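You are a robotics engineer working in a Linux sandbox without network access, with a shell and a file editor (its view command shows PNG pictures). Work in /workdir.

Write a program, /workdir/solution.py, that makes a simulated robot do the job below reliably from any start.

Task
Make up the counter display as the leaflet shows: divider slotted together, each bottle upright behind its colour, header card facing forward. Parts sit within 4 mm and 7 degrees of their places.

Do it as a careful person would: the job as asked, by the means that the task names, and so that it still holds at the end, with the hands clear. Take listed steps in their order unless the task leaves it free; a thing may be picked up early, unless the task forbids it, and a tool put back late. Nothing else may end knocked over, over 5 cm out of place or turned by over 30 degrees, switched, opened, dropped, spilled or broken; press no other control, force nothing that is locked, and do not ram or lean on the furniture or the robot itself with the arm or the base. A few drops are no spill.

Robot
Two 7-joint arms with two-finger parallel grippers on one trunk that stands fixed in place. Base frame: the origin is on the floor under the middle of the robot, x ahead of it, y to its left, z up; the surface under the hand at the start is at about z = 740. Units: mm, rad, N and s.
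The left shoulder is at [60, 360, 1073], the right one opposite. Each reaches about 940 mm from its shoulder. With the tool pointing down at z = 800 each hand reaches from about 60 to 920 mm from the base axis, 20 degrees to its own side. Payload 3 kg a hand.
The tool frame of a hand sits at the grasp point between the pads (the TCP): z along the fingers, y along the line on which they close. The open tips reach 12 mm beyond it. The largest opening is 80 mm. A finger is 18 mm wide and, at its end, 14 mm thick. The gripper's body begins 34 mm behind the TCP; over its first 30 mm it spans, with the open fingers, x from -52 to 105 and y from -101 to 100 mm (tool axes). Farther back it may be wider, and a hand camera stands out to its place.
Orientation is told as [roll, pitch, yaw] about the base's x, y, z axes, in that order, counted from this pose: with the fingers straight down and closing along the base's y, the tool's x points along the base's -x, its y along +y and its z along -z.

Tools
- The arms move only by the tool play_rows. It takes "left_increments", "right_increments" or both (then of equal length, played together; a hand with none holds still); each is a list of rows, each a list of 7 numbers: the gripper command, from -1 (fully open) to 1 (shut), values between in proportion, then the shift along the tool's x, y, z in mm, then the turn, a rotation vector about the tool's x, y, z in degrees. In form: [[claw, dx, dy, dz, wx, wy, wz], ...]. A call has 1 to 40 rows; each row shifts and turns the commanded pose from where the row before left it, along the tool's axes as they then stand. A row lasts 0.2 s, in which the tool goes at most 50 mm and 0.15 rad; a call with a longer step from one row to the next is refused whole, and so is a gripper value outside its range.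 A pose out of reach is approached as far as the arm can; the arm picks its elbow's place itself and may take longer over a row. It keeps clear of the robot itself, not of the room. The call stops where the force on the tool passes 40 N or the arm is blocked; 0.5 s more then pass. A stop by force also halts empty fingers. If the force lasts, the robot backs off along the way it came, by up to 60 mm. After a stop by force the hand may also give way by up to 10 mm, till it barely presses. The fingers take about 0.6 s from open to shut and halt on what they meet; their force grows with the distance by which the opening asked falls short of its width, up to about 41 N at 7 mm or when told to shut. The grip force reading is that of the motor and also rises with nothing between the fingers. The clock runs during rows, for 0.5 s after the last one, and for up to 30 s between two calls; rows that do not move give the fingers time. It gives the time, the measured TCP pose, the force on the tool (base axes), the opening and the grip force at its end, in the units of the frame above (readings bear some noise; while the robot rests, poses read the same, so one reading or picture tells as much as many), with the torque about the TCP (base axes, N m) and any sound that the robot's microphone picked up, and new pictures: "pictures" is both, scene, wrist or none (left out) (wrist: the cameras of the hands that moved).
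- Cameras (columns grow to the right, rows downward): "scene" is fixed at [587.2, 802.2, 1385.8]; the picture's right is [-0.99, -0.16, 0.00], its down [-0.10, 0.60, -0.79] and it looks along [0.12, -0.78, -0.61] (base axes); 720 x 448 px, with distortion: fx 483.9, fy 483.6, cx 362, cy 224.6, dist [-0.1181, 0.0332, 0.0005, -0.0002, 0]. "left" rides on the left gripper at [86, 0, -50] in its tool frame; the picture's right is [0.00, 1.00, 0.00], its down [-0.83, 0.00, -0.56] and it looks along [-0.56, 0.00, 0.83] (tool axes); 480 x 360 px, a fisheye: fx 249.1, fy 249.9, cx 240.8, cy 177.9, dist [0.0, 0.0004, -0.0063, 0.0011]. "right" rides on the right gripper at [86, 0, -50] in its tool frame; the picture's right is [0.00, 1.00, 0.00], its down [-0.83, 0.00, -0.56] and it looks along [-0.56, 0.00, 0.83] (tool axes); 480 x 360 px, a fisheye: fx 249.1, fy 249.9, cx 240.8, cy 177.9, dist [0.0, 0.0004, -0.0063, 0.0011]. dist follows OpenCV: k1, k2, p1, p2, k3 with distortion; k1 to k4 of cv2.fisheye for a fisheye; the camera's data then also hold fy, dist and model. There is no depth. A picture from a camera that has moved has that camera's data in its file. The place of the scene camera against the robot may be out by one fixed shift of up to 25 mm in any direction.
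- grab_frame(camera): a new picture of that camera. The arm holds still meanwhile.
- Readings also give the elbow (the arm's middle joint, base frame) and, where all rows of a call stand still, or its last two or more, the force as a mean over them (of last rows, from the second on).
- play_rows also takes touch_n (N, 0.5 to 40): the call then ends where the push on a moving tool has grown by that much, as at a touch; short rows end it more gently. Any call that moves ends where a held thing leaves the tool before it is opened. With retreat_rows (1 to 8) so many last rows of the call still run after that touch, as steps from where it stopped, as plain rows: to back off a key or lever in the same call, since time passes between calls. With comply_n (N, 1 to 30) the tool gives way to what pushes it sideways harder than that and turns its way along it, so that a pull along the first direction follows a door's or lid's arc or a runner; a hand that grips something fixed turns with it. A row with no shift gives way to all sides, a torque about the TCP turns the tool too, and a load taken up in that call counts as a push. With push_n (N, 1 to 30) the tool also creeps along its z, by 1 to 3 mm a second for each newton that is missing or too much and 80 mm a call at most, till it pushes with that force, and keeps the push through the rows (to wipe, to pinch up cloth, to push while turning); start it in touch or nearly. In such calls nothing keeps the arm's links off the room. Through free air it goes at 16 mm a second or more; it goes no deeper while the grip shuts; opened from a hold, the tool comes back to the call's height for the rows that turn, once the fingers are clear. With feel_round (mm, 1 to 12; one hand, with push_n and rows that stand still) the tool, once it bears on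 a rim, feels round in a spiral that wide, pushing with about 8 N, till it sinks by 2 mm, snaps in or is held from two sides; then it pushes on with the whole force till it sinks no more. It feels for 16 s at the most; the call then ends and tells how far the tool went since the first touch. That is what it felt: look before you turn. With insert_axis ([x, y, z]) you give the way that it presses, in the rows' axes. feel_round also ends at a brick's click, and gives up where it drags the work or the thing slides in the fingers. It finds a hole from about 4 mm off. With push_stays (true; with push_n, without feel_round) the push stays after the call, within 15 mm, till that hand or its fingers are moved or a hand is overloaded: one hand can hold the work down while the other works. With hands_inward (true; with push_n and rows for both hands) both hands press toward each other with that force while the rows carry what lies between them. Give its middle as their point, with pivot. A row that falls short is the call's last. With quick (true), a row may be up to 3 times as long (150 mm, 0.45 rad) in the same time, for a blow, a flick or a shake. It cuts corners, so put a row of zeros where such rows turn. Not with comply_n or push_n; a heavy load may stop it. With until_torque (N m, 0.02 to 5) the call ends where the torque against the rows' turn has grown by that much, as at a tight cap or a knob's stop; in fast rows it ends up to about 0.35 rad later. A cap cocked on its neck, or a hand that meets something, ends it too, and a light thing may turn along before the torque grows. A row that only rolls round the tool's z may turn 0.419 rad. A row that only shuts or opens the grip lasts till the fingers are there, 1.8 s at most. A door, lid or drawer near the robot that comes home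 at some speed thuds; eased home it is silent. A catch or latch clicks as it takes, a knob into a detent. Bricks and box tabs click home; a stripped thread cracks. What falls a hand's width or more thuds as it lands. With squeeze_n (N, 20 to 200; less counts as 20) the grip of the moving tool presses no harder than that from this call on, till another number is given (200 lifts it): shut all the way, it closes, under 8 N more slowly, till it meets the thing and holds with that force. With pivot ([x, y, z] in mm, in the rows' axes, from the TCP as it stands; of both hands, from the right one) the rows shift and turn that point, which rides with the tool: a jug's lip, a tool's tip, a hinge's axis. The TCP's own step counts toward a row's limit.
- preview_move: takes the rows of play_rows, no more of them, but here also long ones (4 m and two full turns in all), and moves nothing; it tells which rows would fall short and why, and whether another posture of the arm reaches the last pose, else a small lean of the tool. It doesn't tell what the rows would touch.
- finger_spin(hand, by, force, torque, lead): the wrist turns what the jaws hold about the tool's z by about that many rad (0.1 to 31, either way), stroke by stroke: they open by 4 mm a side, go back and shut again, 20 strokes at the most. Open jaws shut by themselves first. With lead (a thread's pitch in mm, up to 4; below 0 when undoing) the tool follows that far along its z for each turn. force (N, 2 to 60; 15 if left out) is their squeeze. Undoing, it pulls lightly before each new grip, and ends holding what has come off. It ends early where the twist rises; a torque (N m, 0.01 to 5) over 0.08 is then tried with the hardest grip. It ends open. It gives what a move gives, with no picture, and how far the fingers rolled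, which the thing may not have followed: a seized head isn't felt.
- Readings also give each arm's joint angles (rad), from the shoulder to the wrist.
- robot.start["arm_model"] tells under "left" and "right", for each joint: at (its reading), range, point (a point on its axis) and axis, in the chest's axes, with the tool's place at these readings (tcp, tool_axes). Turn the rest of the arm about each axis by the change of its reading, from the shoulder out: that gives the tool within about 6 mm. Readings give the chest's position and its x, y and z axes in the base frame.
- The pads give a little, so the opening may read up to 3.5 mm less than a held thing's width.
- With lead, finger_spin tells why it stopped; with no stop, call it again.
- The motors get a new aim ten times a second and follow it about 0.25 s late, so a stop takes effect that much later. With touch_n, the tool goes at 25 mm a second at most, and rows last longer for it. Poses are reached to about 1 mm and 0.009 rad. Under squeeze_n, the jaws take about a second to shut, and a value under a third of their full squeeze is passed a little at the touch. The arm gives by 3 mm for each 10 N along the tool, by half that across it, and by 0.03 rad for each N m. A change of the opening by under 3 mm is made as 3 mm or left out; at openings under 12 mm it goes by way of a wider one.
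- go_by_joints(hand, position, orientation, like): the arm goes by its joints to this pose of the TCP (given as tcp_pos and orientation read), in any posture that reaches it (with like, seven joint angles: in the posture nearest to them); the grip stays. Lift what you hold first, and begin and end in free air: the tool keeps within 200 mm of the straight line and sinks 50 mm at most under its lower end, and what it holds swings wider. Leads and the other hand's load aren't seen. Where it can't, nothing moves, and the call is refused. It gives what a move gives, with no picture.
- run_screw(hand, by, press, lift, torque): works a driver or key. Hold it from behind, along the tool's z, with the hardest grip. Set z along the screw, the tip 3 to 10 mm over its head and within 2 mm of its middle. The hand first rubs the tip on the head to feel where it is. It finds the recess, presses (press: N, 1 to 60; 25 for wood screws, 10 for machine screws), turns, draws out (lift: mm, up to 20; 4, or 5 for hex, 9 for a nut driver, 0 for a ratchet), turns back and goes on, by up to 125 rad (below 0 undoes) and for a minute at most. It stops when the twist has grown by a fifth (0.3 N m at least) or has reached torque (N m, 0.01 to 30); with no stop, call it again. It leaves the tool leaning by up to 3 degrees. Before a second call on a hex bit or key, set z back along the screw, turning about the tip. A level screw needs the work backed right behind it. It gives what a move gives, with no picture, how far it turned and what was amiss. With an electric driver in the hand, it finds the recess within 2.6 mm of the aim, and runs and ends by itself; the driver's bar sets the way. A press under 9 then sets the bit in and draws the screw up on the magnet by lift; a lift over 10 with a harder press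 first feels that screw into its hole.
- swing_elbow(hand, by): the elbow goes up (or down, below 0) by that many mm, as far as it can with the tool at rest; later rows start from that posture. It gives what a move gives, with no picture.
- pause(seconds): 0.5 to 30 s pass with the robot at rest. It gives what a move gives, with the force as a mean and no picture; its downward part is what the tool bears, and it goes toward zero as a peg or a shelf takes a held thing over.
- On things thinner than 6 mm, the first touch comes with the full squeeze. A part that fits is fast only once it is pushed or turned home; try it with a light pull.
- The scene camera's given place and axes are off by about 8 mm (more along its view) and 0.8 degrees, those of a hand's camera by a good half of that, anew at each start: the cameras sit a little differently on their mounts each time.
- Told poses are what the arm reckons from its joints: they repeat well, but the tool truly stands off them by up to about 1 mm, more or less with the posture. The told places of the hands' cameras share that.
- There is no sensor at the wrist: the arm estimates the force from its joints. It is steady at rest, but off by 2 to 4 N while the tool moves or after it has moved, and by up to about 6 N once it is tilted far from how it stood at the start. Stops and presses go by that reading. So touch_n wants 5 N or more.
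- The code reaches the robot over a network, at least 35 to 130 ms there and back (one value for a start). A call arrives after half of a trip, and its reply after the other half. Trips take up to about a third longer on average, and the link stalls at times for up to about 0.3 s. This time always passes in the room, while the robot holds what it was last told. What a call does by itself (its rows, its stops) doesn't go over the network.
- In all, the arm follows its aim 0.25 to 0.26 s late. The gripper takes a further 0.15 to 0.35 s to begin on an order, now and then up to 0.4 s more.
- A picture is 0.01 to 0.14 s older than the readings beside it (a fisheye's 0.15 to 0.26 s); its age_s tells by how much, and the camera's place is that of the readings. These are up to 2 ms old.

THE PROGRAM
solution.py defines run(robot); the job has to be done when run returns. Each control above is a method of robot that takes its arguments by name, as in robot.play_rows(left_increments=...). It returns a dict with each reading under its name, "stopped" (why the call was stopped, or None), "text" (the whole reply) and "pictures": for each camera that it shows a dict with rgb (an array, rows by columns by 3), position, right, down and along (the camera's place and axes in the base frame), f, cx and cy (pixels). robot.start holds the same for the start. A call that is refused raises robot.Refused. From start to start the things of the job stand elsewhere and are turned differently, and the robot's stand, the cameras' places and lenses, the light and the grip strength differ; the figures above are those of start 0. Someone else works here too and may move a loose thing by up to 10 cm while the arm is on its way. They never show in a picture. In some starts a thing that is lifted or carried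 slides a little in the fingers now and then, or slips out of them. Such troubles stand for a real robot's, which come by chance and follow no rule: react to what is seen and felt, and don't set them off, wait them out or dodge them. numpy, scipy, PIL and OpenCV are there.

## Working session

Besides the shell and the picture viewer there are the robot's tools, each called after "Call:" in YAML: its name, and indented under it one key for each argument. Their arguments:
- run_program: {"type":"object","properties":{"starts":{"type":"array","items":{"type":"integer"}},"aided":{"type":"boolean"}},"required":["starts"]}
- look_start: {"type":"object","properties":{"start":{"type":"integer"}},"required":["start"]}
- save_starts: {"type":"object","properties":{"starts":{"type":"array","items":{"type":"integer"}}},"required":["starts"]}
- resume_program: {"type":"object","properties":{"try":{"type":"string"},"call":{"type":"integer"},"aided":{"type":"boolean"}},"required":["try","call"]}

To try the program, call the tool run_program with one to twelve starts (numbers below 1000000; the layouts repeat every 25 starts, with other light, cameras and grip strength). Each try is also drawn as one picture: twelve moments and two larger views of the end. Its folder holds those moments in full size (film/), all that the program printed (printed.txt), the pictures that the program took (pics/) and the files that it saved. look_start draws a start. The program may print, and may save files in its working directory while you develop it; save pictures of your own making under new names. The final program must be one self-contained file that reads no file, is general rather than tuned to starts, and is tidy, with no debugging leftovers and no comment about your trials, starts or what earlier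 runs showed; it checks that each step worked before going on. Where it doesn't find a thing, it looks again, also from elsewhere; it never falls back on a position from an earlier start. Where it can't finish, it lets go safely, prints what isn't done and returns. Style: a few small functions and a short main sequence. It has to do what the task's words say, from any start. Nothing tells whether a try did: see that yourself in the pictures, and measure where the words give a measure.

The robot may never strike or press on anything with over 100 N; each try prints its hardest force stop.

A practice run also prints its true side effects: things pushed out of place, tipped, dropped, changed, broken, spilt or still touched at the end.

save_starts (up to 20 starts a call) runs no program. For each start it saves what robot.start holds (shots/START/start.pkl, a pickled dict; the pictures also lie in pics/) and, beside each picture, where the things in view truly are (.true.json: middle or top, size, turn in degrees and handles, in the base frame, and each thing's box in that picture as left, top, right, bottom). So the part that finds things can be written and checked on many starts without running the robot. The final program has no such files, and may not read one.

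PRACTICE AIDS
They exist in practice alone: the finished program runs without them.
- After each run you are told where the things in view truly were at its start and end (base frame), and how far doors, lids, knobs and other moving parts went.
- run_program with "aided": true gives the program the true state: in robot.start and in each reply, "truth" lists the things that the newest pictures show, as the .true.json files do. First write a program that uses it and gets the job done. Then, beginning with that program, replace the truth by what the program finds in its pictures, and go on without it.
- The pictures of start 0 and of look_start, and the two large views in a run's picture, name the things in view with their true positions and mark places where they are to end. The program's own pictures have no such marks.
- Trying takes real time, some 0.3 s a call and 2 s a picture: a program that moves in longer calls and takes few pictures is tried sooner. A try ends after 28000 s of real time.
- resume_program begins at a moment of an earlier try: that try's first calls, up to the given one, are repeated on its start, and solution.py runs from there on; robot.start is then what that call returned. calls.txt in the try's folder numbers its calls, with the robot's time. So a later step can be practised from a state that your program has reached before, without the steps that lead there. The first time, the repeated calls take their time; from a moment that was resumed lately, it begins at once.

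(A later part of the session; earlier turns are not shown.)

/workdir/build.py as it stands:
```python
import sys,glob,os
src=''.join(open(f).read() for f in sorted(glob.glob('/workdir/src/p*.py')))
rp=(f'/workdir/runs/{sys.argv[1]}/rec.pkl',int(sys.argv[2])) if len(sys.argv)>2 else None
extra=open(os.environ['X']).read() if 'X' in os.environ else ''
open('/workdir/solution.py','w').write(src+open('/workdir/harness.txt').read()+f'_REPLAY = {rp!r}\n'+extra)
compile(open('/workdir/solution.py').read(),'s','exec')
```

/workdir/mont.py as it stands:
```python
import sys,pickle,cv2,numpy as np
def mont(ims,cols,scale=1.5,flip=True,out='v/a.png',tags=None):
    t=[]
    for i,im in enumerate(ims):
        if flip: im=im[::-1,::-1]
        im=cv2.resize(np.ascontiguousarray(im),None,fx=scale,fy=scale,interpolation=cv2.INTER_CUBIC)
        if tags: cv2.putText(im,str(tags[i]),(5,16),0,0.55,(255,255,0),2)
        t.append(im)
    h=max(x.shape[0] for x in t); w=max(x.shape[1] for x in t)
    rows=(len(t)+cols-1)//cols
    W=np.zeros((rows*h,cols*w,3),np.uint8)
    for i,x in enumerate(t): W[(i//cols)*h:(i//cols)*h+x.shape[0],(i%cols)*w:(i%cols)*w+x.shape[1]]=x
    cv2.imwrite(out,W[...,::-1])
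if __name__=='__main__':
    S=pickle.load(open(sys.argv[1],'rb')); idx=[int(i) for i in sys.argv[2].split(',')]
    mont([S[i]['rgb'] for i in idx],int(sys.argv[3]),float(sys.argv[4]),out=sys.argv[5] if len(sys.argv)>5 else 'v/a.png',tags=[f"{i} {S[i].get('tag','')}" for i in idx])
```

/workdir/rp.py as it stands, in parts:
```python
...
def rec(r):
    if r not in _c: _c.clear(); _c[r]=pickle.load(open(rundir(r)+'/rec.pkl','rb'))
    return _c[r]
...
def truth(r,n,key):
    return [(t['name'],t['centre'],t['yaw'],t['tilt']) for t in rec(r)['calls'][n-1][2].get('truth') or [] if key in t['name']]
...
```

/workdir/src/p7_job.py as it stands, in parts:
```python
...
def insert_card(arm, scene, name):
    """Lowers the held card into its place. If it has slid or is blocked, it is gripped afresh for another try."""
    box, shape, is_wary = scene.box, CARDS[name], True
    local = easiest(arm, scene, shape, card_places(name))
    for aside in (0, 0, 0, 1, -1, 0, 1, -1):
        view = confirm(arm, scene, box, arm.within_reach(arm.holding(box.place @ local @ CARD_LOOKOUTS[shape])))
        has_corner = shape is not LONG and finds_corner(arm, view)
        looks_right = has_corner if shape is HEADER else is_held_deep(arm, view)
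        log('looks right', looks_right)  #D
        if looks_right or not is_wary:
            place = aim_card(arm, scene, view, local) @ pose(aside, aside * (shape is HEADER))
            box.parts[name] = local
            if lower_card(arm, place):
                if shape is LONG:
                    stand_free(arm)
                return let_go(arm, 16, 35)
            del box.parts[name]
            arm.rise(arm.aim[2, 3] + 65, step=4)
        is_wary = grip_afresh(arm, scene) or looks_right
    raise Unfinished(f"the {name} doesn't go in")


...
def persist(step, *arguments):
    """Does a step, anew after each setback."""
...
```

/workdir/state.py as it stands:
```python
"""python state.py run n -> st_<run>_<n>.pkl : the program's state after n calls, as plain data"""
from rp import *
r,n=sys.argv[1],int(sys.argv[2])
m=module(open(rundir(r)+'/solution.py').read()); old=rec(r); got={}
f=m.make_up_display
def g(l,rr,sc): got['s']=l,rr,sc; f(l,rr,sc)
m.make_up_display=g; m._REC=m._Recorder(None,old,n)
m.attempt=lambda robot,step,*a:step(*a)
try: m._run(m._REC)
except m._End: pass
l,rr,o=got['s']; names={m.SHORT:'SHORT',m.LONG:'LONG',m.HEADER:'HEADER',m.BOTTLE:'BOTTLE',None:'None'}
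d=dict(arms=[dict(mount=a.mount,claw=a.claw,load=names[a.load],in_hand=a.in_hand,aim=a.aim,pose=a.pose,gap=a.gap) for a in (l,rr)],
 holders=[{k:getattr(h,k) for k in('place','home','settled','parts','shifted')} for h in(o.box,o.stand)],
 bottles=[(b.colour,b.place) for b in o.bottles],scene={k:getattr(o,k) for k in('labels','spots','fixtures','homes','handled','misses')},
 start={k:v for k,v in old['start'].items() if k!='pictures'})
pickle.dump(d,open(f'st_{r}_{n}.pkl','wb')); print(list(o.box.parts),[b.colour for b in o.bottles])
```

```bash
cd /workdir && for r in runs/034*; do echo == $r; grep -e 'from side' -e 'looks right' -e corner -e STOPPED -e SETBACK -e seated -e ASTRAY -e tilt -e SOUND $r/log.txt | cut -c1-110 | awk '{printf "%s; ", $0} END{print ""}' | sed 's/looks right/ok/g'; done; ./lg 034_start3 270 320 all | cut -c1-150
```

```text
== runs/034_start10
125 ok True; 130 seated [4.1 -0.6 -0.0 -0.1 -0.1 -0.1]; 141 tilt (-4 -4 -4); 166 corner 0.10 1.70 1.15 -0.65; 166 ok True; 171 seated [2.6 -0.3 -0.1 -0.2 0.0 -0.1]; 196 corner 0.60 1.15 1.13 -0.64; 196 ok True; 201 seated [2.8 0.6 0.1 -0.1 0.1 0.3]; 226 corner 0.60 1.70 1.12 -0.63; 226 ok True; 231 seated [2.6 -0.4 0.1 -0.1 0.2 0.3]; 254 corner -2.80 -0.40 0.69 -0.70; 254 ok True; 259 seated [-0.8 1.3 -0.3 0.0 -0.1 -0.1]; 
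== runs/034_start21
125 ok True; 130 seated [3.8 0.6 0.3 0.1 0.1 0.1]; 141 tilt (-2 -2 -2); 166 corner -0.80 -1.50 1.05 -0.49; 166 ok True; 171 seated [1.6 0.6 -0.1 0.0 0.1 -0.1]; 196 corner -1.60 -1.25 1.08 -0.54; 196 ok True; 201 seated [2.3 0.0 0.3 0.1 0.2 -0.2]; 226 corner -0.40 -1.70 1.09 -0.52; 226 ok True; 231 seated [1.5 0.5 -0.1 -0.0 0.1 0.2]; 254 corner 0.20 -0.40 0.75 -0.40; 254 ok True; 259 seated [-1.1 2.1 -0.2 0.2 -0.1 0.0]; 
== runs/034_start3
129 ok True; 134 seated [3.6 0.6 0.3 0.2 0.2 -0.2]; 145 tilt (-3 -3 -3); 170 corner -0.80 0.50 1.07 -0.65; 170 ok True; 175 seated [2.2 0.5 -0.2 0.1 -0.0 -0.0]; 200 corner -1.00 1.10 1.08 -0.64; 200 ok True; 205 seated [2.4 0.4 0.3 0.0 -0.1 -0.2]; 230 corner -1.00 0.55 1.11 -0.68; 230 ok True; 235 seated [2.4 0.8 -0.1 0.2 -0.1 0.1]; 256 SETBACK something slipped out of the left hand; 282 SETBACK the header was dropped and does not lie where it can be picked up; 306 SETBACK the header was dropped and does not lie where it can be picked up; 330 SETBACK the header was dropped and does not lie where it can be picked up; 354 SETBACK the header was dropped and does not lie where it can be picked up; 378 SETBACK the header was dropped and does not lie where it can be picked up; 378 STOPPED the header was dropped and does not lie where it can be picked up; 
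== runs/034_start9
164 ok True; 169 seated [4.0 1.1 0.4 0.1 0.1 0.1]; 180 tilt (1 1 1); 205 corner 0.40 0.05 1.02 -0.33; 205 ok True; 210 seated [2.1 -0.2 -0.1 -0.0 0.2 0.1]; 235 corner -2.00 -0.80 1.19 -0.42; 235 ok True; 240 seated [3.1 0.3 0.0 0.2 -0.1 0.2]; 265 corner -0.80 0.25 1.09 -0.38; 265 ok True; 270 seated [1.5 0.0 0.0 0.1 0.0 -0.1]; 293 corner -2.70 -1.00 0.73 -0.51; 293 ok True; 298 seated [0.2 1.0 -0.1 0.1 -0.1 0.1]; 
271   l swing [607.2 110.3 1060.0 0.0 0.0 84.5] e [0.2 -0.2 0.6 -0.1 0.0 0.0] 
274   l swing [607.2 110.3 1060.0 0.0 0.0 -84.5] e [0.1 0.0 -0.1 -0.1 0.0 -0.1] 
277   l swing [689.1 329.9 1060.0 0.0 0.0 106.3] e [0.7 -0.0 0.2 -0.2 -0.1 -0.0] 
280   l swing [689.1 329.9 1060.0 0.0 0.0 -62.7] e [-0.3 0.1 0.1 -0.1 0.2 -0.2] 
282 fallen [700.0 445.0 740.0 0.0 0.0 0.0] 0.61
282 SETBACK the header was dropped and does not lie where it can be picked up
283   l swing [480.0 330.0 1080.0 0.0 0.0 -30.0] e [0.0 -0.1 0.2 0.0 0.1 0.1] 
286   l swing [720.0 330.0 1080.0 0.0 0.0 -30.0] e [0.5 0.7 -0.4 0.0 0.2 0.0] 
289   l swing [720.0 100.0 1080.0 0.0 0.0 -30.0] e [0.6 -0.9 0.2 0.2 0.2 0.0] 
292   l swing [480.0 100.0 1080.0 0.0 0.0 -30.0] e [-0.1 -0.1 0.4 0.0 0.0 -0.0] 
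295   l swing [607.2 110.3 1060.0 0.0 0.0 35.5] e [0.2 0.2 0.1 -0.1 0.1 0.0] 
298   l swing [607.2 110.3 1060.0 0.0 0.0 -144.5] e [0.2 0.0 0.2 0.0 0.2 -0.0] 
301   l swing [689.1 329.9 1060.0 0.0 0.0 57.3] e [-0.0 0.3 0.6 0.1 0.0 0.0] 
304   l swing [689.1 329.9 1060.0 0.0 0.0 -122.7] e [0.2 -0.3 -0.4 -0.1 -0.1 -0.2] 
306 fallen [700.0 445.0 740.0 0.0 0.0 0.0] 0.61
306 SETBACK the header was dropped and does not lie where it can be picked up
307   l swing [480.0 330.0 1080.0 0.0 0.0 0.0] e [0.4 0.4 0.2 0.0 0.0 0.0] 
310   l swing [720.0 330.0 1080.0 0.0 0.0 0.0] e [0.1 0.1 0.0 0.0 0.1 -0.1] 
313   l swing [720.0 100.0 1080.0 0.0 0.0 0.0] e [-0.4 -0.6 0.4 0.1 0.0 -0.1] 
316   l swing [480.0 100.0 1080.0 0.0 0.0 0.0] e [-0.4 -0.3 0.0 0.0 0.0 -0.1] 
319   l swing [607.2 110.3 1060.0 0.0 0.0 65.5] e [0.0 -0.2 0.1 0.2 0.1 -0.0] 
```

```bash
cd /workdir && ./lg 034_start3 238 258 all | cut -c1-250; python - <<'E'
from rp import *
R=rec('034_start3')
for n in range(250,259):
    c=R['calls'][n-1]; print(n,c[0],c[2]['clock'] if 'clock' in c[2] else '',len(c[1].get('left_increments',[])),c[2].get('left_tcp_pos'),c[2].get('left_finger_gap'),c[2].get('stopped'),truth('034_start3',n,'header'))
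print(np.array(R['calls'][255][1]['left_increments']).round(1))
print(R['calls'][255][2].get('text'))
E
```

```text
238   l [561.9 133.7 990.0 0.2 0.0 -140.6] e [0.3 -0.1 0.1 0.0 0.0 0.1] g 16.00 F (0.50 -1.20 -1.10) 
239   l [561.9 133.7 990.0 0.2 -0.0 -140.6] e [0.6 -0.3 0.3 0.0 0.0 0.1] g 80.00 F (0.50 -1.00 -1.00) 
240   l swing [608.8 112.3 990.0 0.0 0.0 -95.7] e [0.3 -0.2 -0.1 -0.3 0.1 -0.1] 
241   l [608.8 112.3 940.0 0.0 0.0 -95.7] e [-0.1 -0.0 0.2 0.2 -0.1 -0.2] g 80.00 F (0.80 -0.80 0.00) 
243 confirm box [607.2 110.3 130.7] moved [-0.5 2.5 1.5] 0.96
243 find_card short strip 3 [45.0 -2.6 4.0 0.0 0.0 88.0] 0.56
244   l [608.8 112.3 990.0 0.0 -0.0 -95.8] e [-0.4 -0.2 -0.3 0.1 -0.1 -0.1] g 80.00 F (-0.50 -2.10 -1.10) 
245   l swing [779.5 433.6 1030.0 0.0 0.0 -41.9] e [-0.6 0.5 -0.4 -0.1 0.2 0.2] 
247 confirm stand [688.9 329.5 -86.9] moved [-1.0 -1.2 -0.1] 0.92
247 find_card header [-81.7 109.4 5.0 0.9 -3.3 0.0] 0.56
248   l [779.4 434.4 1029.6 -0.1 0.2 -41.7] e [0.2 -0.5 0.3 0.0 0.0 -0.1] g 22.50 F (1.40 -1.30 0.40) 
249   l swing [788.2 465.2 990.0 0.9 -3.3 -86.9] e [-0.3 -0.0 0.0 -0.0 -0.0 -0.2] 
250   l [788.2 465.2 920.5 0.9 -3.3 -86.9] e [0.1 0.7 0.5 0.0 -0.0 -0.0] g 22.50 F (1.30 -1.10 1.10) 
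252 confirm stand [689.1 329.9 -86.9] moved [-0.4 0.2 -0.1] 0.93
253   l [788.5 465.5 920.6 0.9 -3.3 -86.9] e [0.3 0.2 -0.0 -0.0 -0.0 0.0] g 22.50 F (1.70 -1.00 0.50) 
254   l [789.2 463.5 885.6 0.9 -3.3 -86.9] e [-0.0 -0.1 -0.3 -0.0 -0.0 0.0] g 22.50 F (0.80 -0.40 0.40) 
255   l [789.1 463.5 885.5 0.9 -3.3 -86.9] e [-0.0 0.1 -0.2 -0.0 -0.0 0.0] g 2.90 F (1.00 -0.30 0.40) 
256   l [572.4 27.5 1011.7 0.0 -0.0 130.7] e [176.2 -418.2 -30.3 1.5 -2.8 132.9] g 0.00 F (1.60 0.40 0.60) stopped in row 6 (left hand): the held thing left the tool; the
256 SETBACK something slipped out of the left hand
257   l [774.2 433.9 990.0 1.5 -2.8 -96.3] e [-0.2 0.2 0.0 -0.1 0.0 0.0] g 0.00 F (0.80 -0.90 0.20) 
258   l [774.2 433.9 990.0 1.5 -2.8 -96.3] e [-0.2 0.1 0.0 -0.1 0.0 0.0] g 79.60 F (0.90 -0.70 0.40) 
250 play_rows 363.0 2 [788.8, 465.2, 921.0] 22.5 None [('header card', [791.0, 422.0, 830.0], -87.0, 4)]
251 pause 364.1 0 [788.7, 465.3, 920.7] 22.5 None [('header card', [791.0, 422.0, 830.0], -87.0, 4)]
252 grab_frame  0 None None None [('header card', [791.0, 422.0, 830.0], -87.0, 4)]
253 play_rows 365.2 1 [788.7, 465.2, 920.6] 22.5 None [('header card', [791.0, 422.0, 830.0], -87.0, 4)]
254 play_rows 367.1 4 [789.1, 463.5, 885.3] 22.5 None [('header card', [791.0, 422.0, 830.0], -87.0, 4)]
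255 play_rows 368.3 1 [789.2, 463.5, 885.3] 2.9 None [('header card', [792.0, 422.0, 830.0], -87.0, 3)]
256 play_rows 370.1 32 [774.2, 433.9, 981.5] 0.0 stopped in row 6 (left hand): the held thing left the tool; the commanded pose is now the measured one [('header card', [744.0, 504.0, 812.0], -87.0, 33)]
257 play_rows 370.9 1 [774.4, 434.1, 990.0] 0.0 None [('header card', [697.0, 501.0, 741.0], -87.0, 90)]
258 play_rows 372.2 1 [774.4, 434.1, 990.0] 79.6 None [('header card', [697.0, 501.0, 741.0], -87.0, 90)]
[[  1.   -1.4   0.4 -24.   -0.   -0.    0. ]
 [  1.   -1.4   0.4 -24.    0.   -0.   -0. ]
 [  1.   -1.4   0.4 -24.    0.   -0.   -0. ]
 [  1.   -1.4   0.4 -24.    0.   -0.   -0. ]
 [  1.  -21.2 -12.    1.    0.1   0.2   7.1]
 [  1.  -22.5  -9.3   1.    0.1   0.2   7.1]
 [  1.  -23.5  -6.4   0.9   0.1   0.1   7.1]
 [  1.  -24.1  -3.5   0.9   0.1   0.1   7.1]
 [  1.  -24.3  -0.5   0.8   0.1   0.1   7.1]
 [  1.   -0.7   0.8 -24.    0.    0.   -0. ]
 [  1.  -24.2   2.6   0.8   0.1   0.1   7.1]
 [  1.  -23.7   5.5   0.7   0.2   0.1   7.1]
 [  1.   -0.1   0.3  -8.   -0.   -0.    0. ]
 [  1.  -22.8   8.4   0.7   0.2   0.1   7.1]
 [  1.  -21.6  11.2   0.6   0.2   0.    7.1]
 [  1.   -0.    0.3  -8.   -0.    0.   -0. ]
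 [  1.  -20.1  13.8   0.6   0.2   0.    7.1]
 [  1.  -18.2  16.2   0.5   0.2  -0.    7.1]
 [  1.  -16.   18.3   0.5   0.2  -0.    7.1]
 [  1.  -13.7  20.2   0.4   0.2  -0.    7.1]
 [  1.  -11.1  21.7   0.4   0.2  -0.1   7.1]
 [  1.   -8.3  22.9   0.3   0.2  -0.1   7.1]
 [  1.   -5.4  23.7   0.3   0.1  -0.1   7.1]
 [  1.   -2.4  24.2   0.2   0.1  -0.1   7.1]
 [  1.    0.6  24.3   0.2   0.1  -0.1   7.1]
 [  1.    0.1   0.1 -24.   -0.    0.    0. ]
 [  1.    0.1   0.1 -24.   -0.    0.    0. ]
 [  1.    3.6  24.1   0.1   0.1  -0.1   7.1]
 [  1.    6.6  23.4   0.    0.1  -0.2   7.1]
 [  1.    0.    0.   19.2  -0.    0.   -0. ]
 [  1.    0.    0.   19.2  -0.    0.    0. ]
 [  1.    0.    0.   19.2   0.    0.    0. ]]
clock: 370.1
left_tcp_pos: [774.2, 433.9, 981.5]
left_orientation: [0.026, -0.049, -1.681]
left_ft_force: [1.6, 0.4, 0.6]
left_torque: [0.13, 0.14, -0.02]
left_finger_gap: 0.0
left_grasp_force: 14.8
left_joint angles: [-0.222, 0.607, 0.138, 1.435, -0.03, 1.089, -1.775]
left_elbow: [304.0, 403.2, 1286.0]
right_tcp_pos: [399.7, -500.4, 1059.9]
right_orientation: [0.0, -0.005, 0.0]
right_ft_force: [-0.4, -0.8, -0.5]
right_torque: [0.17, -0.02, -0.18]
right_finger_gap: 21.4
right_grasp_force: 0.1
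right_joint angles: [-0.393, -0.552, 0.0, 2.642, 0.003, 1.047, -0.394]
right_elbow: [-28.3, -322.9, 1385.2]
left joints allow a turn about the tool's z of: [2.094, -4.189]
chest position: [-0.0, 0.0, 1073.0]
chest axes: [[1.0, 0.0, 0.0001], [0.0, 1.0, 0.0], [-0.0001, 0.0, 1.0]]
stopped in row 6 (left hand): the held thing left the tool; the commanded pose is now the measured one
```

View /workdir/runs/034_start3/film.png

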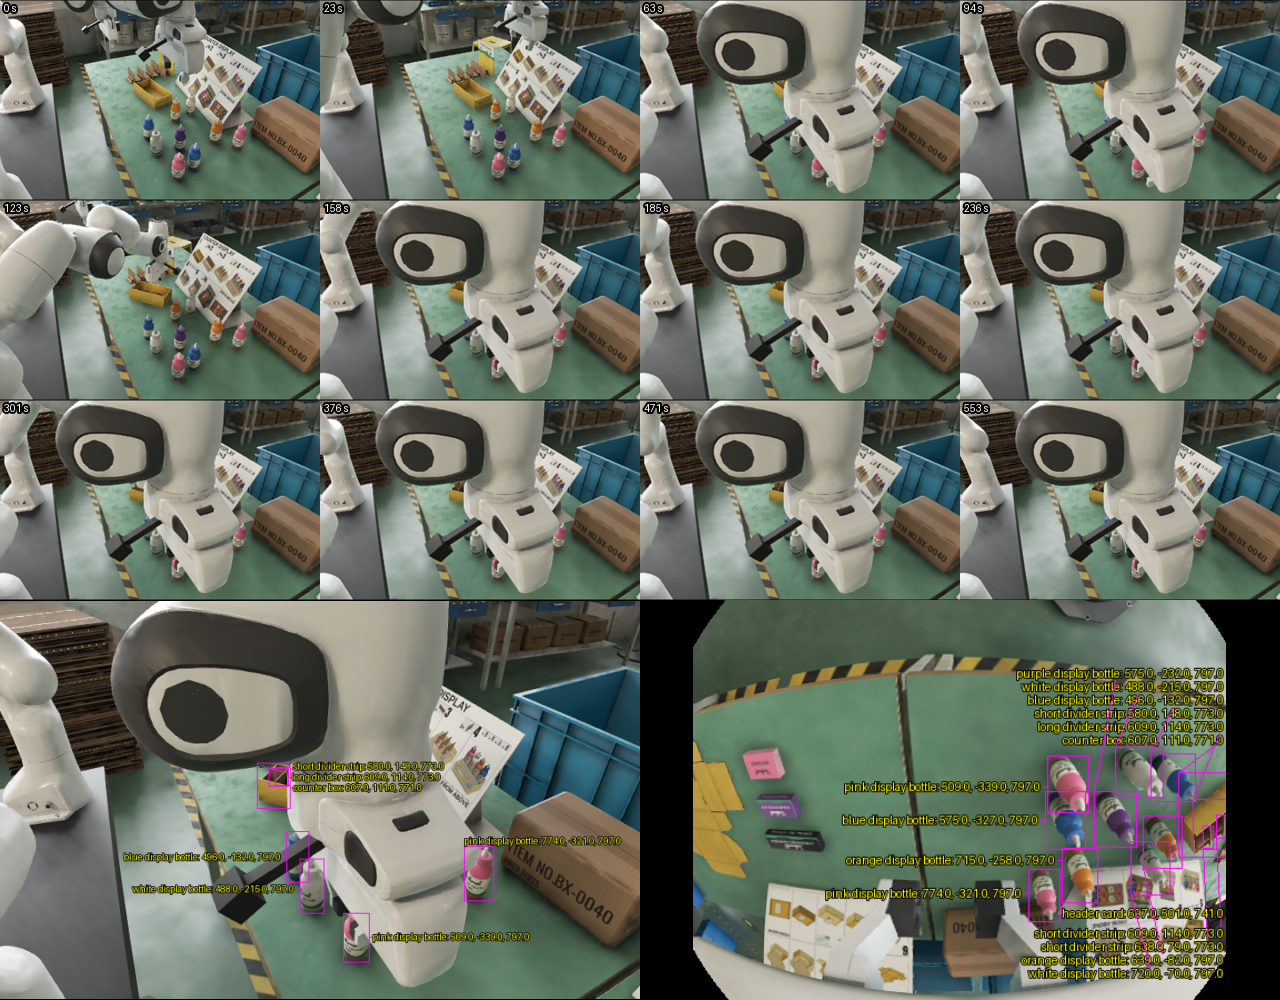

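```bash
cd /workdir && python state.py 031_start21 227 && python state.py 031_start9 211 && cat xs.txt > x1.txt && cat >> x1.txt <<'E'
def _run(robot):
    big = robot.start['clock'] and robot.start['left_finger_gap'] > 2.5
    f, name = ('st_031_start21_227.pkl', 'short strip 2') if big else ('st_031_start9_211.pkl', 'long strip')
    left, right, scene = _restore(robot, f)
    _finish(robot, left, right, scene, lambda: persist(put_card, left, scene, name))
def stand_back(arm, scene): pass
E
X=x1.txt python build.py; head -3 runs/031_start21/calls.txt; sed -n '226,229p' runs/031_start21/calls.txt | cut -c1-100
```

```text
['long strip', 'short strip 1'] ['pink', 'white', 'white', 'purple', 'blue', 'pink', 'orange', 'orange', 'blue']
[] ['pink', 'white', 'orange', 'orange', 'white', 'purple', 'blue', 'pink', 'blue']
1 1.8 s go_by_joints
2 3.7 s go_by_joints
3 4.8 s pause
226 350.3 s pause
227 350.4 s grab_frame
228 352.6 s play_rows
229 354.1 s play_rows
```

Call:
resume_program:
  try: "031_start21"
  call: 226
  aided: true

```text
start 21: the program ran to its end; ended at 477 s after 65 calls; force stops 0; side effects: none; picture: runs/035_start21/film.png
truly, at the start (base frame, mm): counter box middle [608.0, 54.0, 771.0], turned 175.0 degrees; long divider strip middle [769.0, 326.0, 777.0], turned -105.0 degrees; short divider strip middle [610.0, 368.0, 777.0], turned -105.0 degrees; short divider strip middle [663.0, 354.0, 777.0], turned -105.0 degrees; short divider strip middle [716.0, 340.0, 777.0], turned -105.0 degrees; header card middle [821.0, 312.0, 833.0], turned -105.0 degrees; blue display bottle middle [629.0, -108.0, 797.0], turned -100.0 degrees; white display bottle middle [493.0, -184.0, 797.0], turned -81.0 degrees; pink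 display bottle middle [550.0, -408.0, 797.0], turned -25.0 degrees; orange display bottle middle [727.0, -63.0, 797.0], turned 91.0 degrees; blue display bottle middle [650.0, -414.0, 797.0], turned -113.0 degrees; white display bottle middle [670.0, -183.0, 797.0], turned -56.0 degrees; orange display bottle middle [819.0, -257.0, 797.0], turned -130.0 degrees; pink display bottle middle [702.0, -327.0, 797.0], turned 105.0 degrees; purple display bottle middle [625.0, -282.0, 797.0], turned -67.0 degrees; strip stand middle [716.0, 340.0, 752.0], turned -105.0 degrees
truly, at the end (base frame, mm): counter box middle [597.0, 27.0, 771.0], turned 167.0 degrees; long divider strip middle [597.0, 31.0, 773.0], turned 167.0 degrees; short divider strip middle [598.0, 32.0, 773.0], turned -102.0 degrees; short divider strip middle [749.0, 191.0, 769.0], turned -57.0 degrees; short divider strip middle [677.0, 350.0, 777.0], turned -104.0 degrees; header card middle [805.0, 407.0, 830.0], turned -105.0 degrees; blue display bottle middle [629.0, -108.0, 797.0], turned -100.0 degrees; white display bottle middle [493.0, -184.0, 797.0], turned -81.0 degrees; pink display bottle middle [550.0, -408.0, 797.0], turned -25.0 degrees; orange display bottle middle [727.0, -63.0, 797.0], turned 91.0 degrees; blue display bottle middle [650.0, -414.0, 797.0], turned -113.0 degrees; white display bottle middle [670.0, -183.0, 797.0], turned -56.0 degrees; orange display bottle middle [819.0, -257.0, 797.0], turned -130.0 degrees; pink display bottle middle [702.0, -327.0, 797.0], turned 105.0 degrees; purple display bottle middle [625.0, -282.0, 797.0], turned -67.0 degrees; strip stand middle [677.0, 350.0, 752.0], turned -104.0 degrees
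Stopped: a card doesn't stay straight between the fingers.
Not in the display: the short strip 2, the short strip 3, the header, 8 of the bottles.
```

Call:
resume_program:
  try: "031_start9"
  call: 211
  aided: true

```text
start 9: the program ran to its end; ended at 482 s after 66 calls; force stops 0; side effects: none; picture: runs/036_start9/film.png
truly, at the start (base frame, mm): counter box middle [760.0, 134.0, 771.0], turned 174.0 degrees; long divider strip middle [875.0, 406.0, 777.0], turned -120.0 degrees; short divider strip middle [732.0, 490.0, 777.0], turned -120.0 degrees; short divider strip middle [780.0, 462.0, 777.0], turned -120.0 degrees; short divider strip middle [827.0, 434.0, 777.0], turned -120.0 degrees; header card middle [921.0, 379.0, 833.0], turned -120.0 degrees; blue display bottle middle [633.0, 16.0, 797.0], turned -139.0 degrees; white display bottle middle [637.0, -173.0, 797.0], turned -44.0 degrees; pink display bottle middle [646.0, -308.0, 797.0], turned -82.0 degrees; orange display bottle middle [665.0, -83.0, 797.0], turned -128.0 degrees; blue display bottle middle [725.0, -249.0, 797.0], turned -94.0 degrees; white display bottle middle [804.0, -37.0, 797.0], turned -72.0 degrees; orange display bottle middle [824.0, -164.0, 797.0], turned -142.0 degrees; pink display bottle middle [938.0, -160.0, 797.0], turned -90.0 degrees; purple display bottle middle [725.0, -182.0, 797.0], turned -67.0 degrees; strip stand middle [827.0, 434.0, 752.0], turned -120.0 degrees
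truly, at the end (base frame, mm): counter box middle [644.0, 60.0, 771.0], turned -95.0 degrees; long divider strip middle [641.0, 61.0, 773.0], turned -95.0 degrees; short divider strip middle [549.0, 596.0, 777.0], turned -120.0 degrees; short divider strip middle [597.0, 568.0, 777.0], turned -120.0 degrees; short divider strip middle [644.0, 540.0, 777.0], turned -120.0 degrees; header card middle [781.0, 559.0, 830.0], turned -120.0 degrees; blue display bottle middle [754.0, -119.0, 797.0], turned -153.0 degrees; white display bottle middle [637.0, -173.0, 797.0], turned -44.0 degrees; pink display bottle middle [646.0, -308.0, 797.0], turned -82.0 degrees; orange display bottle middle [665.0, -83.0, 797.0], turned -128.0 degrees; blue display bottle middle [725.0, -249.0, 797.0], turned -94.0 degrees; white display bottle middle [804.0, -37.0, 797.0], turned -72.0 degrees; orange display bottle middle [824.0, -164.0, 797.0], turned -142.0 degrees; pink display bottle middle [938.0, -160.0, 797.0], turned -90.0 degrees; strip stand middle [644.0, 540.0, 752.0], turned -120.0 degrees
Not in the display: the short strip 1, the short strip 2, the short strip 3, the header, 8 of the bottles.
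```

```bash
cd /workdir && wc -l src/*.py && cat src/p1_geom.py src/p2*.py
```

```text
  153 src/p1_geom.py
   87 src/p2_shapes.py
  240 src/p3_vision.py
  184 src/p4_arm.py
  246 src/p5_plan.py
  267 src/p6_find.py
  542 src/p7_job.py
 1719 total
"""Makes up the counter display: divider, bottles behind their colours, header card.

Lengths are in mm and angles in degrees. Poses are 4 x 4 matrices. A hand's frame sits at its TCP
with z up along the wrist, y along the closing line and the camera on its -x side. A thing's frame
sits at the middle of its underside, with x along its length and its front toward -y.
"""
import contextlib
import itertools

import cv2
import numpy as np
from scipy.ndimage import maximum_filter1d, minimum_filter1d, uniform_filter1d
from scipy.optimize import least_squares
from scipy.spatial import KDTree
from scipy.spatial.transform import Rotation

TABLE = 740.0
X, Y, Z, ROLL, PITCH, YAW = range(6)
ON_TABLE = (X, Y, YAW)


# ---------------------------------------------------------------- geometry

def pose(x=0.0, y=0.0, z=0.0, roll=0.0, pitch=0.0, yaw=0.0):
    matrix = np.eye(4)
    matrix[:3, :3] = Rotation.from_euler('xyz', [roll, pitch, yaw], degrees=True).as_matrix()
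    matrix[:3, 3] = x, y, z
    return matrix


def numbers(matrix):
    """The arguments of pose() that give this matrix."""
    return np.r_[matrix[:3, 3], Rotation.from_matrix(matrix[:3, :3]).as_euler('xyz', degrees=True)]


def inverse(matrix):
    return np.linalg.inv(matrix)


def apply(matrix, points):
    return np.asarray(points, float) @ matrix[:3, :3].T + matrix[:3, 3]


def wrap(angle):
    return (angle + 180) % 360 - 180


def heading(matrix):
    """How far a pose, or each of several, is turned about the vertical, apart from its lean."""
    return np.degrees(np.arctan2(matrix[..., 1, 0] - matrix[..., 0, 1], matrix[..., 0, 0] + matrix[..., 1, 1]))


def is_upright(matrix):
    return matrix[2, 2] > 0.998


def apart(first, second):
    return np.linalg.norm((first - second)[:3, 3])


def at_height(matrix, height):
    return pose(z=height - matrix[2, 3]) @ matrix


def grid(*axes):
    return np.stack(np.meshgrid(*axes, indexing='ij'), -1).reshape(-1, len(axes)).astype(float)


def ring(radius, height, count=12):
    angles = np.arange(count) * 2 * np.pi / count
    return np.c_[radius * np.cos(angles), radius * np.sin(angles), np.full(count, height)]


class Blocks:
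    """A rigid shape made of blocks, each given as (x0, x1, y0, y1, z0, z1)."""

    def __init__(self, *blocks):
        limits = np.array(blocks, float).reshape(-1, 3, 2)
        self.low, self.high = limits.min(2), limits.max(2)
        self.points, self.tangents = self._edges()
        self.half_length = self.high[:, 0].max()

    def _edges(self, spacing=2.5):
        points, tangents = [], []
        for low, high, axis in ((*block, axis) for block in zip(self.low, self.high) for axis in range(3)):
            count = max(int((high[axis] - low[axis]) / spacing), 3)
            along = low[axis] + (np.arange(count) + 0.5) * (high[axis] - low[axis]) / count
            across = [k for k in range(3) if k != axis]
            nudges = np.insert(grid([-0.1, 0.1], [-0.1, 0.1]), axis, 0, 1)
            for corner in grid(*zip(low[across], high[across])):
                line = np.insert(np.tile(corner, (count, 1)), axis, along, 1)
                is_crease = sum(self.depth(line + nudge) > 0 for nudge in nudges) % 2 == 1
                points.append(line[is_crease])
                tangents.append(np.tile(np.eye(3)[axis], (is_crease.sum(), 1)))
        return np.concatenate(points), np.concatenate(tangents)

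    def depth(self, points):
        """How far each point lies inside the shape (below 0: outside)."""
        return np.minimum(points[..., None, :] - self.low, self.high - points[..., None, :]).min(-1).max(-1)

    def hides(self, eye, points, margin=-0.1):
        rays = (points - eye)[:, None, :] + 1e-9
        first, second = (self.low - margin - eye) / rays, (self.high + margin - eye) / rays
        enter, leave = np.minimum(first, second).max(2), np.maximum(first, second).min(2)
        return ((enter < leave) & (enter < 1) & (leave > 0)).any(1)

    def outline(self, eye):
        seen = ~self.hides(eye, self.points)
        return self.points[seen], self.tangents[seen]


class Lathe:
    """A round shape given by its profile of (radius, height) and the circles that show on it."""

    def __init__(self, profile, circles):
        self.profile = np.array(profile, float)
        self.circles = circles
        self.points = np.concatenate([ring(radius, height, 8) for radius, height in self.profile])

    def hides(self, eye, points, margin=-0.3):
        heights = np.arange(0.5, self.profile[-1, 1], 1.5)
        radii = np.interp(heights, self.profile[:, 1], self.profile[:, 0]) + margin
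        rays = points - eye
        share = (heights - eye[2]) / (rays[:, 2:] + 1e-9)
        off_axis = np.hypot(eye[0] + share * rays[:, :1], eye[1] + share * rays[:, 1:2])
        return ((off_axis < radii) & (share > 0) & (share < 1)).any(1)

    def outline(self, eye):
        points, tangents = [], []
        bearing, distance = np.arctan2(eye[1], eye[0]), np.hypot(eye[0], eye[1])
        for (r0, z0), (r1, z1) in zip(self.profile, self.profile[1:]):
            share = np.arange(1, z1 - z0 - 0.5, 1.5)[:, None] / max(z1 - z0, 1)
            cosine = (r0 + (r1 - r0) / max(z1 - z0, 1) * (eye[2] - z0)) / distance
            for side in (-1, 1) if abs(cosine) < 1 else ():
                angle = bearing + side * np.arccos(cosine)
                foot, top = (np.array([r * np.cos(angle), r * np.sin(angle), z]) for r, z in ((r0, z0), (r1, z1)))
                points.append(foot + share * (top - foot))
                tangents.append(np.tile((top - foot) / np.linalg.norm(top - foot), (len(share), 1)))
        for index, (radius, height) in enumerate(self.profile[:-1]):
            circle = ring(radius, height, int(4 * radius))
            outward, above = circle[:, :2] @ eye[:2] / radius - radius, eye[2] - height
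            (r0, z0), (r1, z1) = self.profile[index - 1] if index else (0, 0), self.profile[index + 1]
            is_rim = ((height - z0) * outward > (radius - r0) * above) != ((z1 - height) * outward > (r1 - radius) * above)
            points.append(circle[is_rim & (height > 70)])
            tangents.append(np.cross([0, 0, 1 / radius], points[-1]))
        for radius, height in self.circles:
            points.append(ring(radius, height, int(4 * radius)))
            tangents.append(np.cross([0, 0, 1 / radius], points[-1]))
        points, tangents = np.concatenate(points), np.concatenate(tangents)
        seen = ~self.hides(eye, points)
        return points[seen], tangents[seen]


# ---------------------------------------------------------------- the things and the hand

BOX = Blocks((-92.5, 92.5, -50.5, 50.5, 0, 4), (-92.5, 92.5, -50.5, -47.5, 0, 50), (-92.5, 92.5, 40.5, 43.5, 0, 50),
             (-92.5, -89.5, -50.5, 50.5, 0, 50), (89.5, 92.5, -50.5, 50.5, 0, 50), (-89.5, 89.5, 47.5, 50.5, 0, 62))
FLOOR, RIM, MIDLINE, PITCH_OF_CELLS, POCKET = 4.0, 50.0, -3.5, 45.3, 45.5
COLUMNS = PITCH_OF_CELLS * np.array([-1.5, -0.5, 0.5, 1.5])
ROWS = MIDLINE + 22.75, MIDLINE - 22.75

SLOTS = -110, -55, 0, 55, 110
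STAND = Blocks((-30, 30, -130, 130, 0, 8),
               *((-30, 30, y + side * 1.8, y + side * 9.5, 8, 24) for y in SLOTS for side in (-1, 1)))
SHORT = Blocks((-43, 43, -1.5, 1.5, 29, 58), (-43, -2, -1.5, 1.5, 0, 58), (2, 43, -1.5, 1.5, 0, 58))
LONG = Blocks((-88.5, 88.5, -1.5, 1.5, 0, 29),
              *((x0, x1, -1.5, 1.5, 0, 58) for x0, x1 in ((-88.5, -47.3), (-43.3, -2), (2, 43.3), (47.3, 88.5))))
HEADER = Blocks((-88.5, 88.5, -1.5, 1.5, 0, 170))
BOTTLE = Lathe([(18, 0), (20, 3), (20, 71), (18.5, 77), (14.4, 81.5), (14.4, 97), (5.8, 97.1), (2.3, 114)],
               [(19.5, 2.5), (20.2, 20.7), (20.2, 56.7), (14.4, 97), (5.8, 97.2), (2.3, 114)])
COLOURS = 'pink', 'white', 'orange', 'blue'
BOTTLE_COLOURS = *COLOURS, 'purple'

# Where each part stands in the stand, where it belongs in the box, and where the hand holds it.
# Cards are held deep between the fingers, so that they aren't lost if they slide.
CARDS = {'short strip 1': SHORT, 'short strip 2': SHORT, 'short strip 3': SHORT, 'long strip': LONG, 'header': HEADER}
PLACES = {'long strip': pose(0, MIDLINE, FLOOR), 'header': pose(0, POCKET, FLOOR),
          'short strip 1': pose(0, MIDLINE, FLOOR, yaw=90),
          'short strip 2': pose(-PITCH_OF_CELLS, MIDLINE, FLOOR, yaw=90),
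          'short strip 3': pose(PITCH_OF_CELLS, MIDLINE, FLOOR, yaw=90)}
GRIPS = {SHORT: pose(21, 0, 32), LONG: pose(56, 0, 32), HEADER: pose(-40, 0, 143), BOTTLE: pose(0, 0, 93.5)}

# A bottle on its side and a strip laid flat, in a frame on the table under their middle.
LYING, FLAT = pose(-57, 0, 20, pitch=90), pose(0, 29, 1.5, roll=90)

# The header stands too close behind the long strip for the hand. Slid aside, it rests with one corner on the table.
HEADER_ASIDE = pose(-30, SLOTS[4], 8, pitch=-3.3) @ pose(-50)

# The room that a hand needs on its way down, and the room that the box needs while it is slid.
HAND_ROOM = Blocks((-32, 32, -112, 112, 31, 400), (-44, 44, -112, 112, 42, 400), (0, 63, -34, 34, 42, 400),
                   (-116, 0, -31, 31, 30, 400), (-19, 19, -48, 48, -14, 400))
BOX_ROOM = Blocks((-104, 104, -62, 62, -200, 400))

# The room that a load needs on its way, also if it slides between the fingers and a card swings down.
LOAD_ROOMS = {SHORT: Blocks((-75, 75, -18, 18, -62, 70)), LONG: Blocks((-115, 125, -18, 18, -136, 70)),
              HEADER: Blocks((-175, 130, -18, 18, -69, 180)), BOTTLE: Blocks((-44, 44, -34, 34, -20, 120))}


def hand_in_view(gap):
    """What a hand's own camera sees of it at this opening: the palm and the fingers."""
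    half = gap / 2
    fingers = [(-width, width, side * half, side * (half + thick), low, high) for side in (-1, 1)
               for width, thick, low, high in ((10, 16, -12, 8), (11, 22, 8, 16), (12, 30, 16, 34))]
    return Blocks((-20, 20, -101, 101, 34, 105), *fingers)


def border(half_length, half_width, height):
    return np.r_[grid(np.arange(-half_length, half_length + 1, 8), [-half_width, half_width], [height]),
                 grid([-half_length, half_length], np.arange(-half_width, half_width + 1, 8), [height])]


# Colour patterns: (colour, weight, points at one height). The box's yellow counts as orange. A point is 'clear'
# if any view shows the table through it.
BOX_PATTERN = [*(('orange', 0.5, grid(np.arange(-84, 85, 8), np.arange(-42, 43, 7), [z])) for z in (5, 45)),
               *(('orange', -0.5, border(104, 62, z)) for z in (5, 45))]
STAND_PATTERN = [('brown', 0.25, grid(np.arange(-24, 25, 8), np.arange(-124, 101, 8), [5])),
                 ('clear', 0.25, border(46, 146, 0)), ('brown', -0.15, border(42, 142, 5)),
                 ('brown', 0.1, grid(np.arange(-36, 37, 8), SLOTS[:3], [55])),
                 ('brown', 0.08, grid(np.arange(-80, 81, 8), SLOTS[3:4], [55])),
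                 ('orange', 0.15, grid(np.arange(-80, 81, 8), SLOTS[4:], [75])),
                 ('white', 0.08, grid(np.arange(-80, 81, 8), SLOTS[4:], [160]))]


def standing_pattern(colour):
    return [(colour, 0.5, ring(13, 66)), (colour, 0.4, ring(9, 88)), ('white', 0.1, ring(2, 104)),
            ('table', -0.5, ring(10, 6)), ('clear', -0.3, ring(7, 76)), (colour, -0.3, ring(30, 66, 24)),
            ('clear', 0.2, ring(32, 0, 24)), ('clear', 0.4, ring(30, 66, 24))]


def lying_pattern(colour):
    def stripe(start, end):
        return grid(np.arange(start, end, 5), [-7, 0, 7], [26])
    return [(colour, 0.25, stripe(-52, -41)), ('white', 0.2, stripe(-22, -6)), (colour, 0.5, stripe(6, 37)),
            ('table', -0.6, stripe(-52, 37)), (colour, -0.3, border(68, 32, 20)), ('clear', 0.55, border(68, 32, 20))]


def flat_pattern(strip):
    return [('brown', 0.5, grid(np.arange(6 - strip.half_length, strip.half_length - 5, 6), np.arange(-24, 25, 6), [3])),
            ('clear', 0.3, border(strip.half_length + 10, 39, 0)), ('brown', -0.3, border(strip.half_length + 10, 39, 0))]
```

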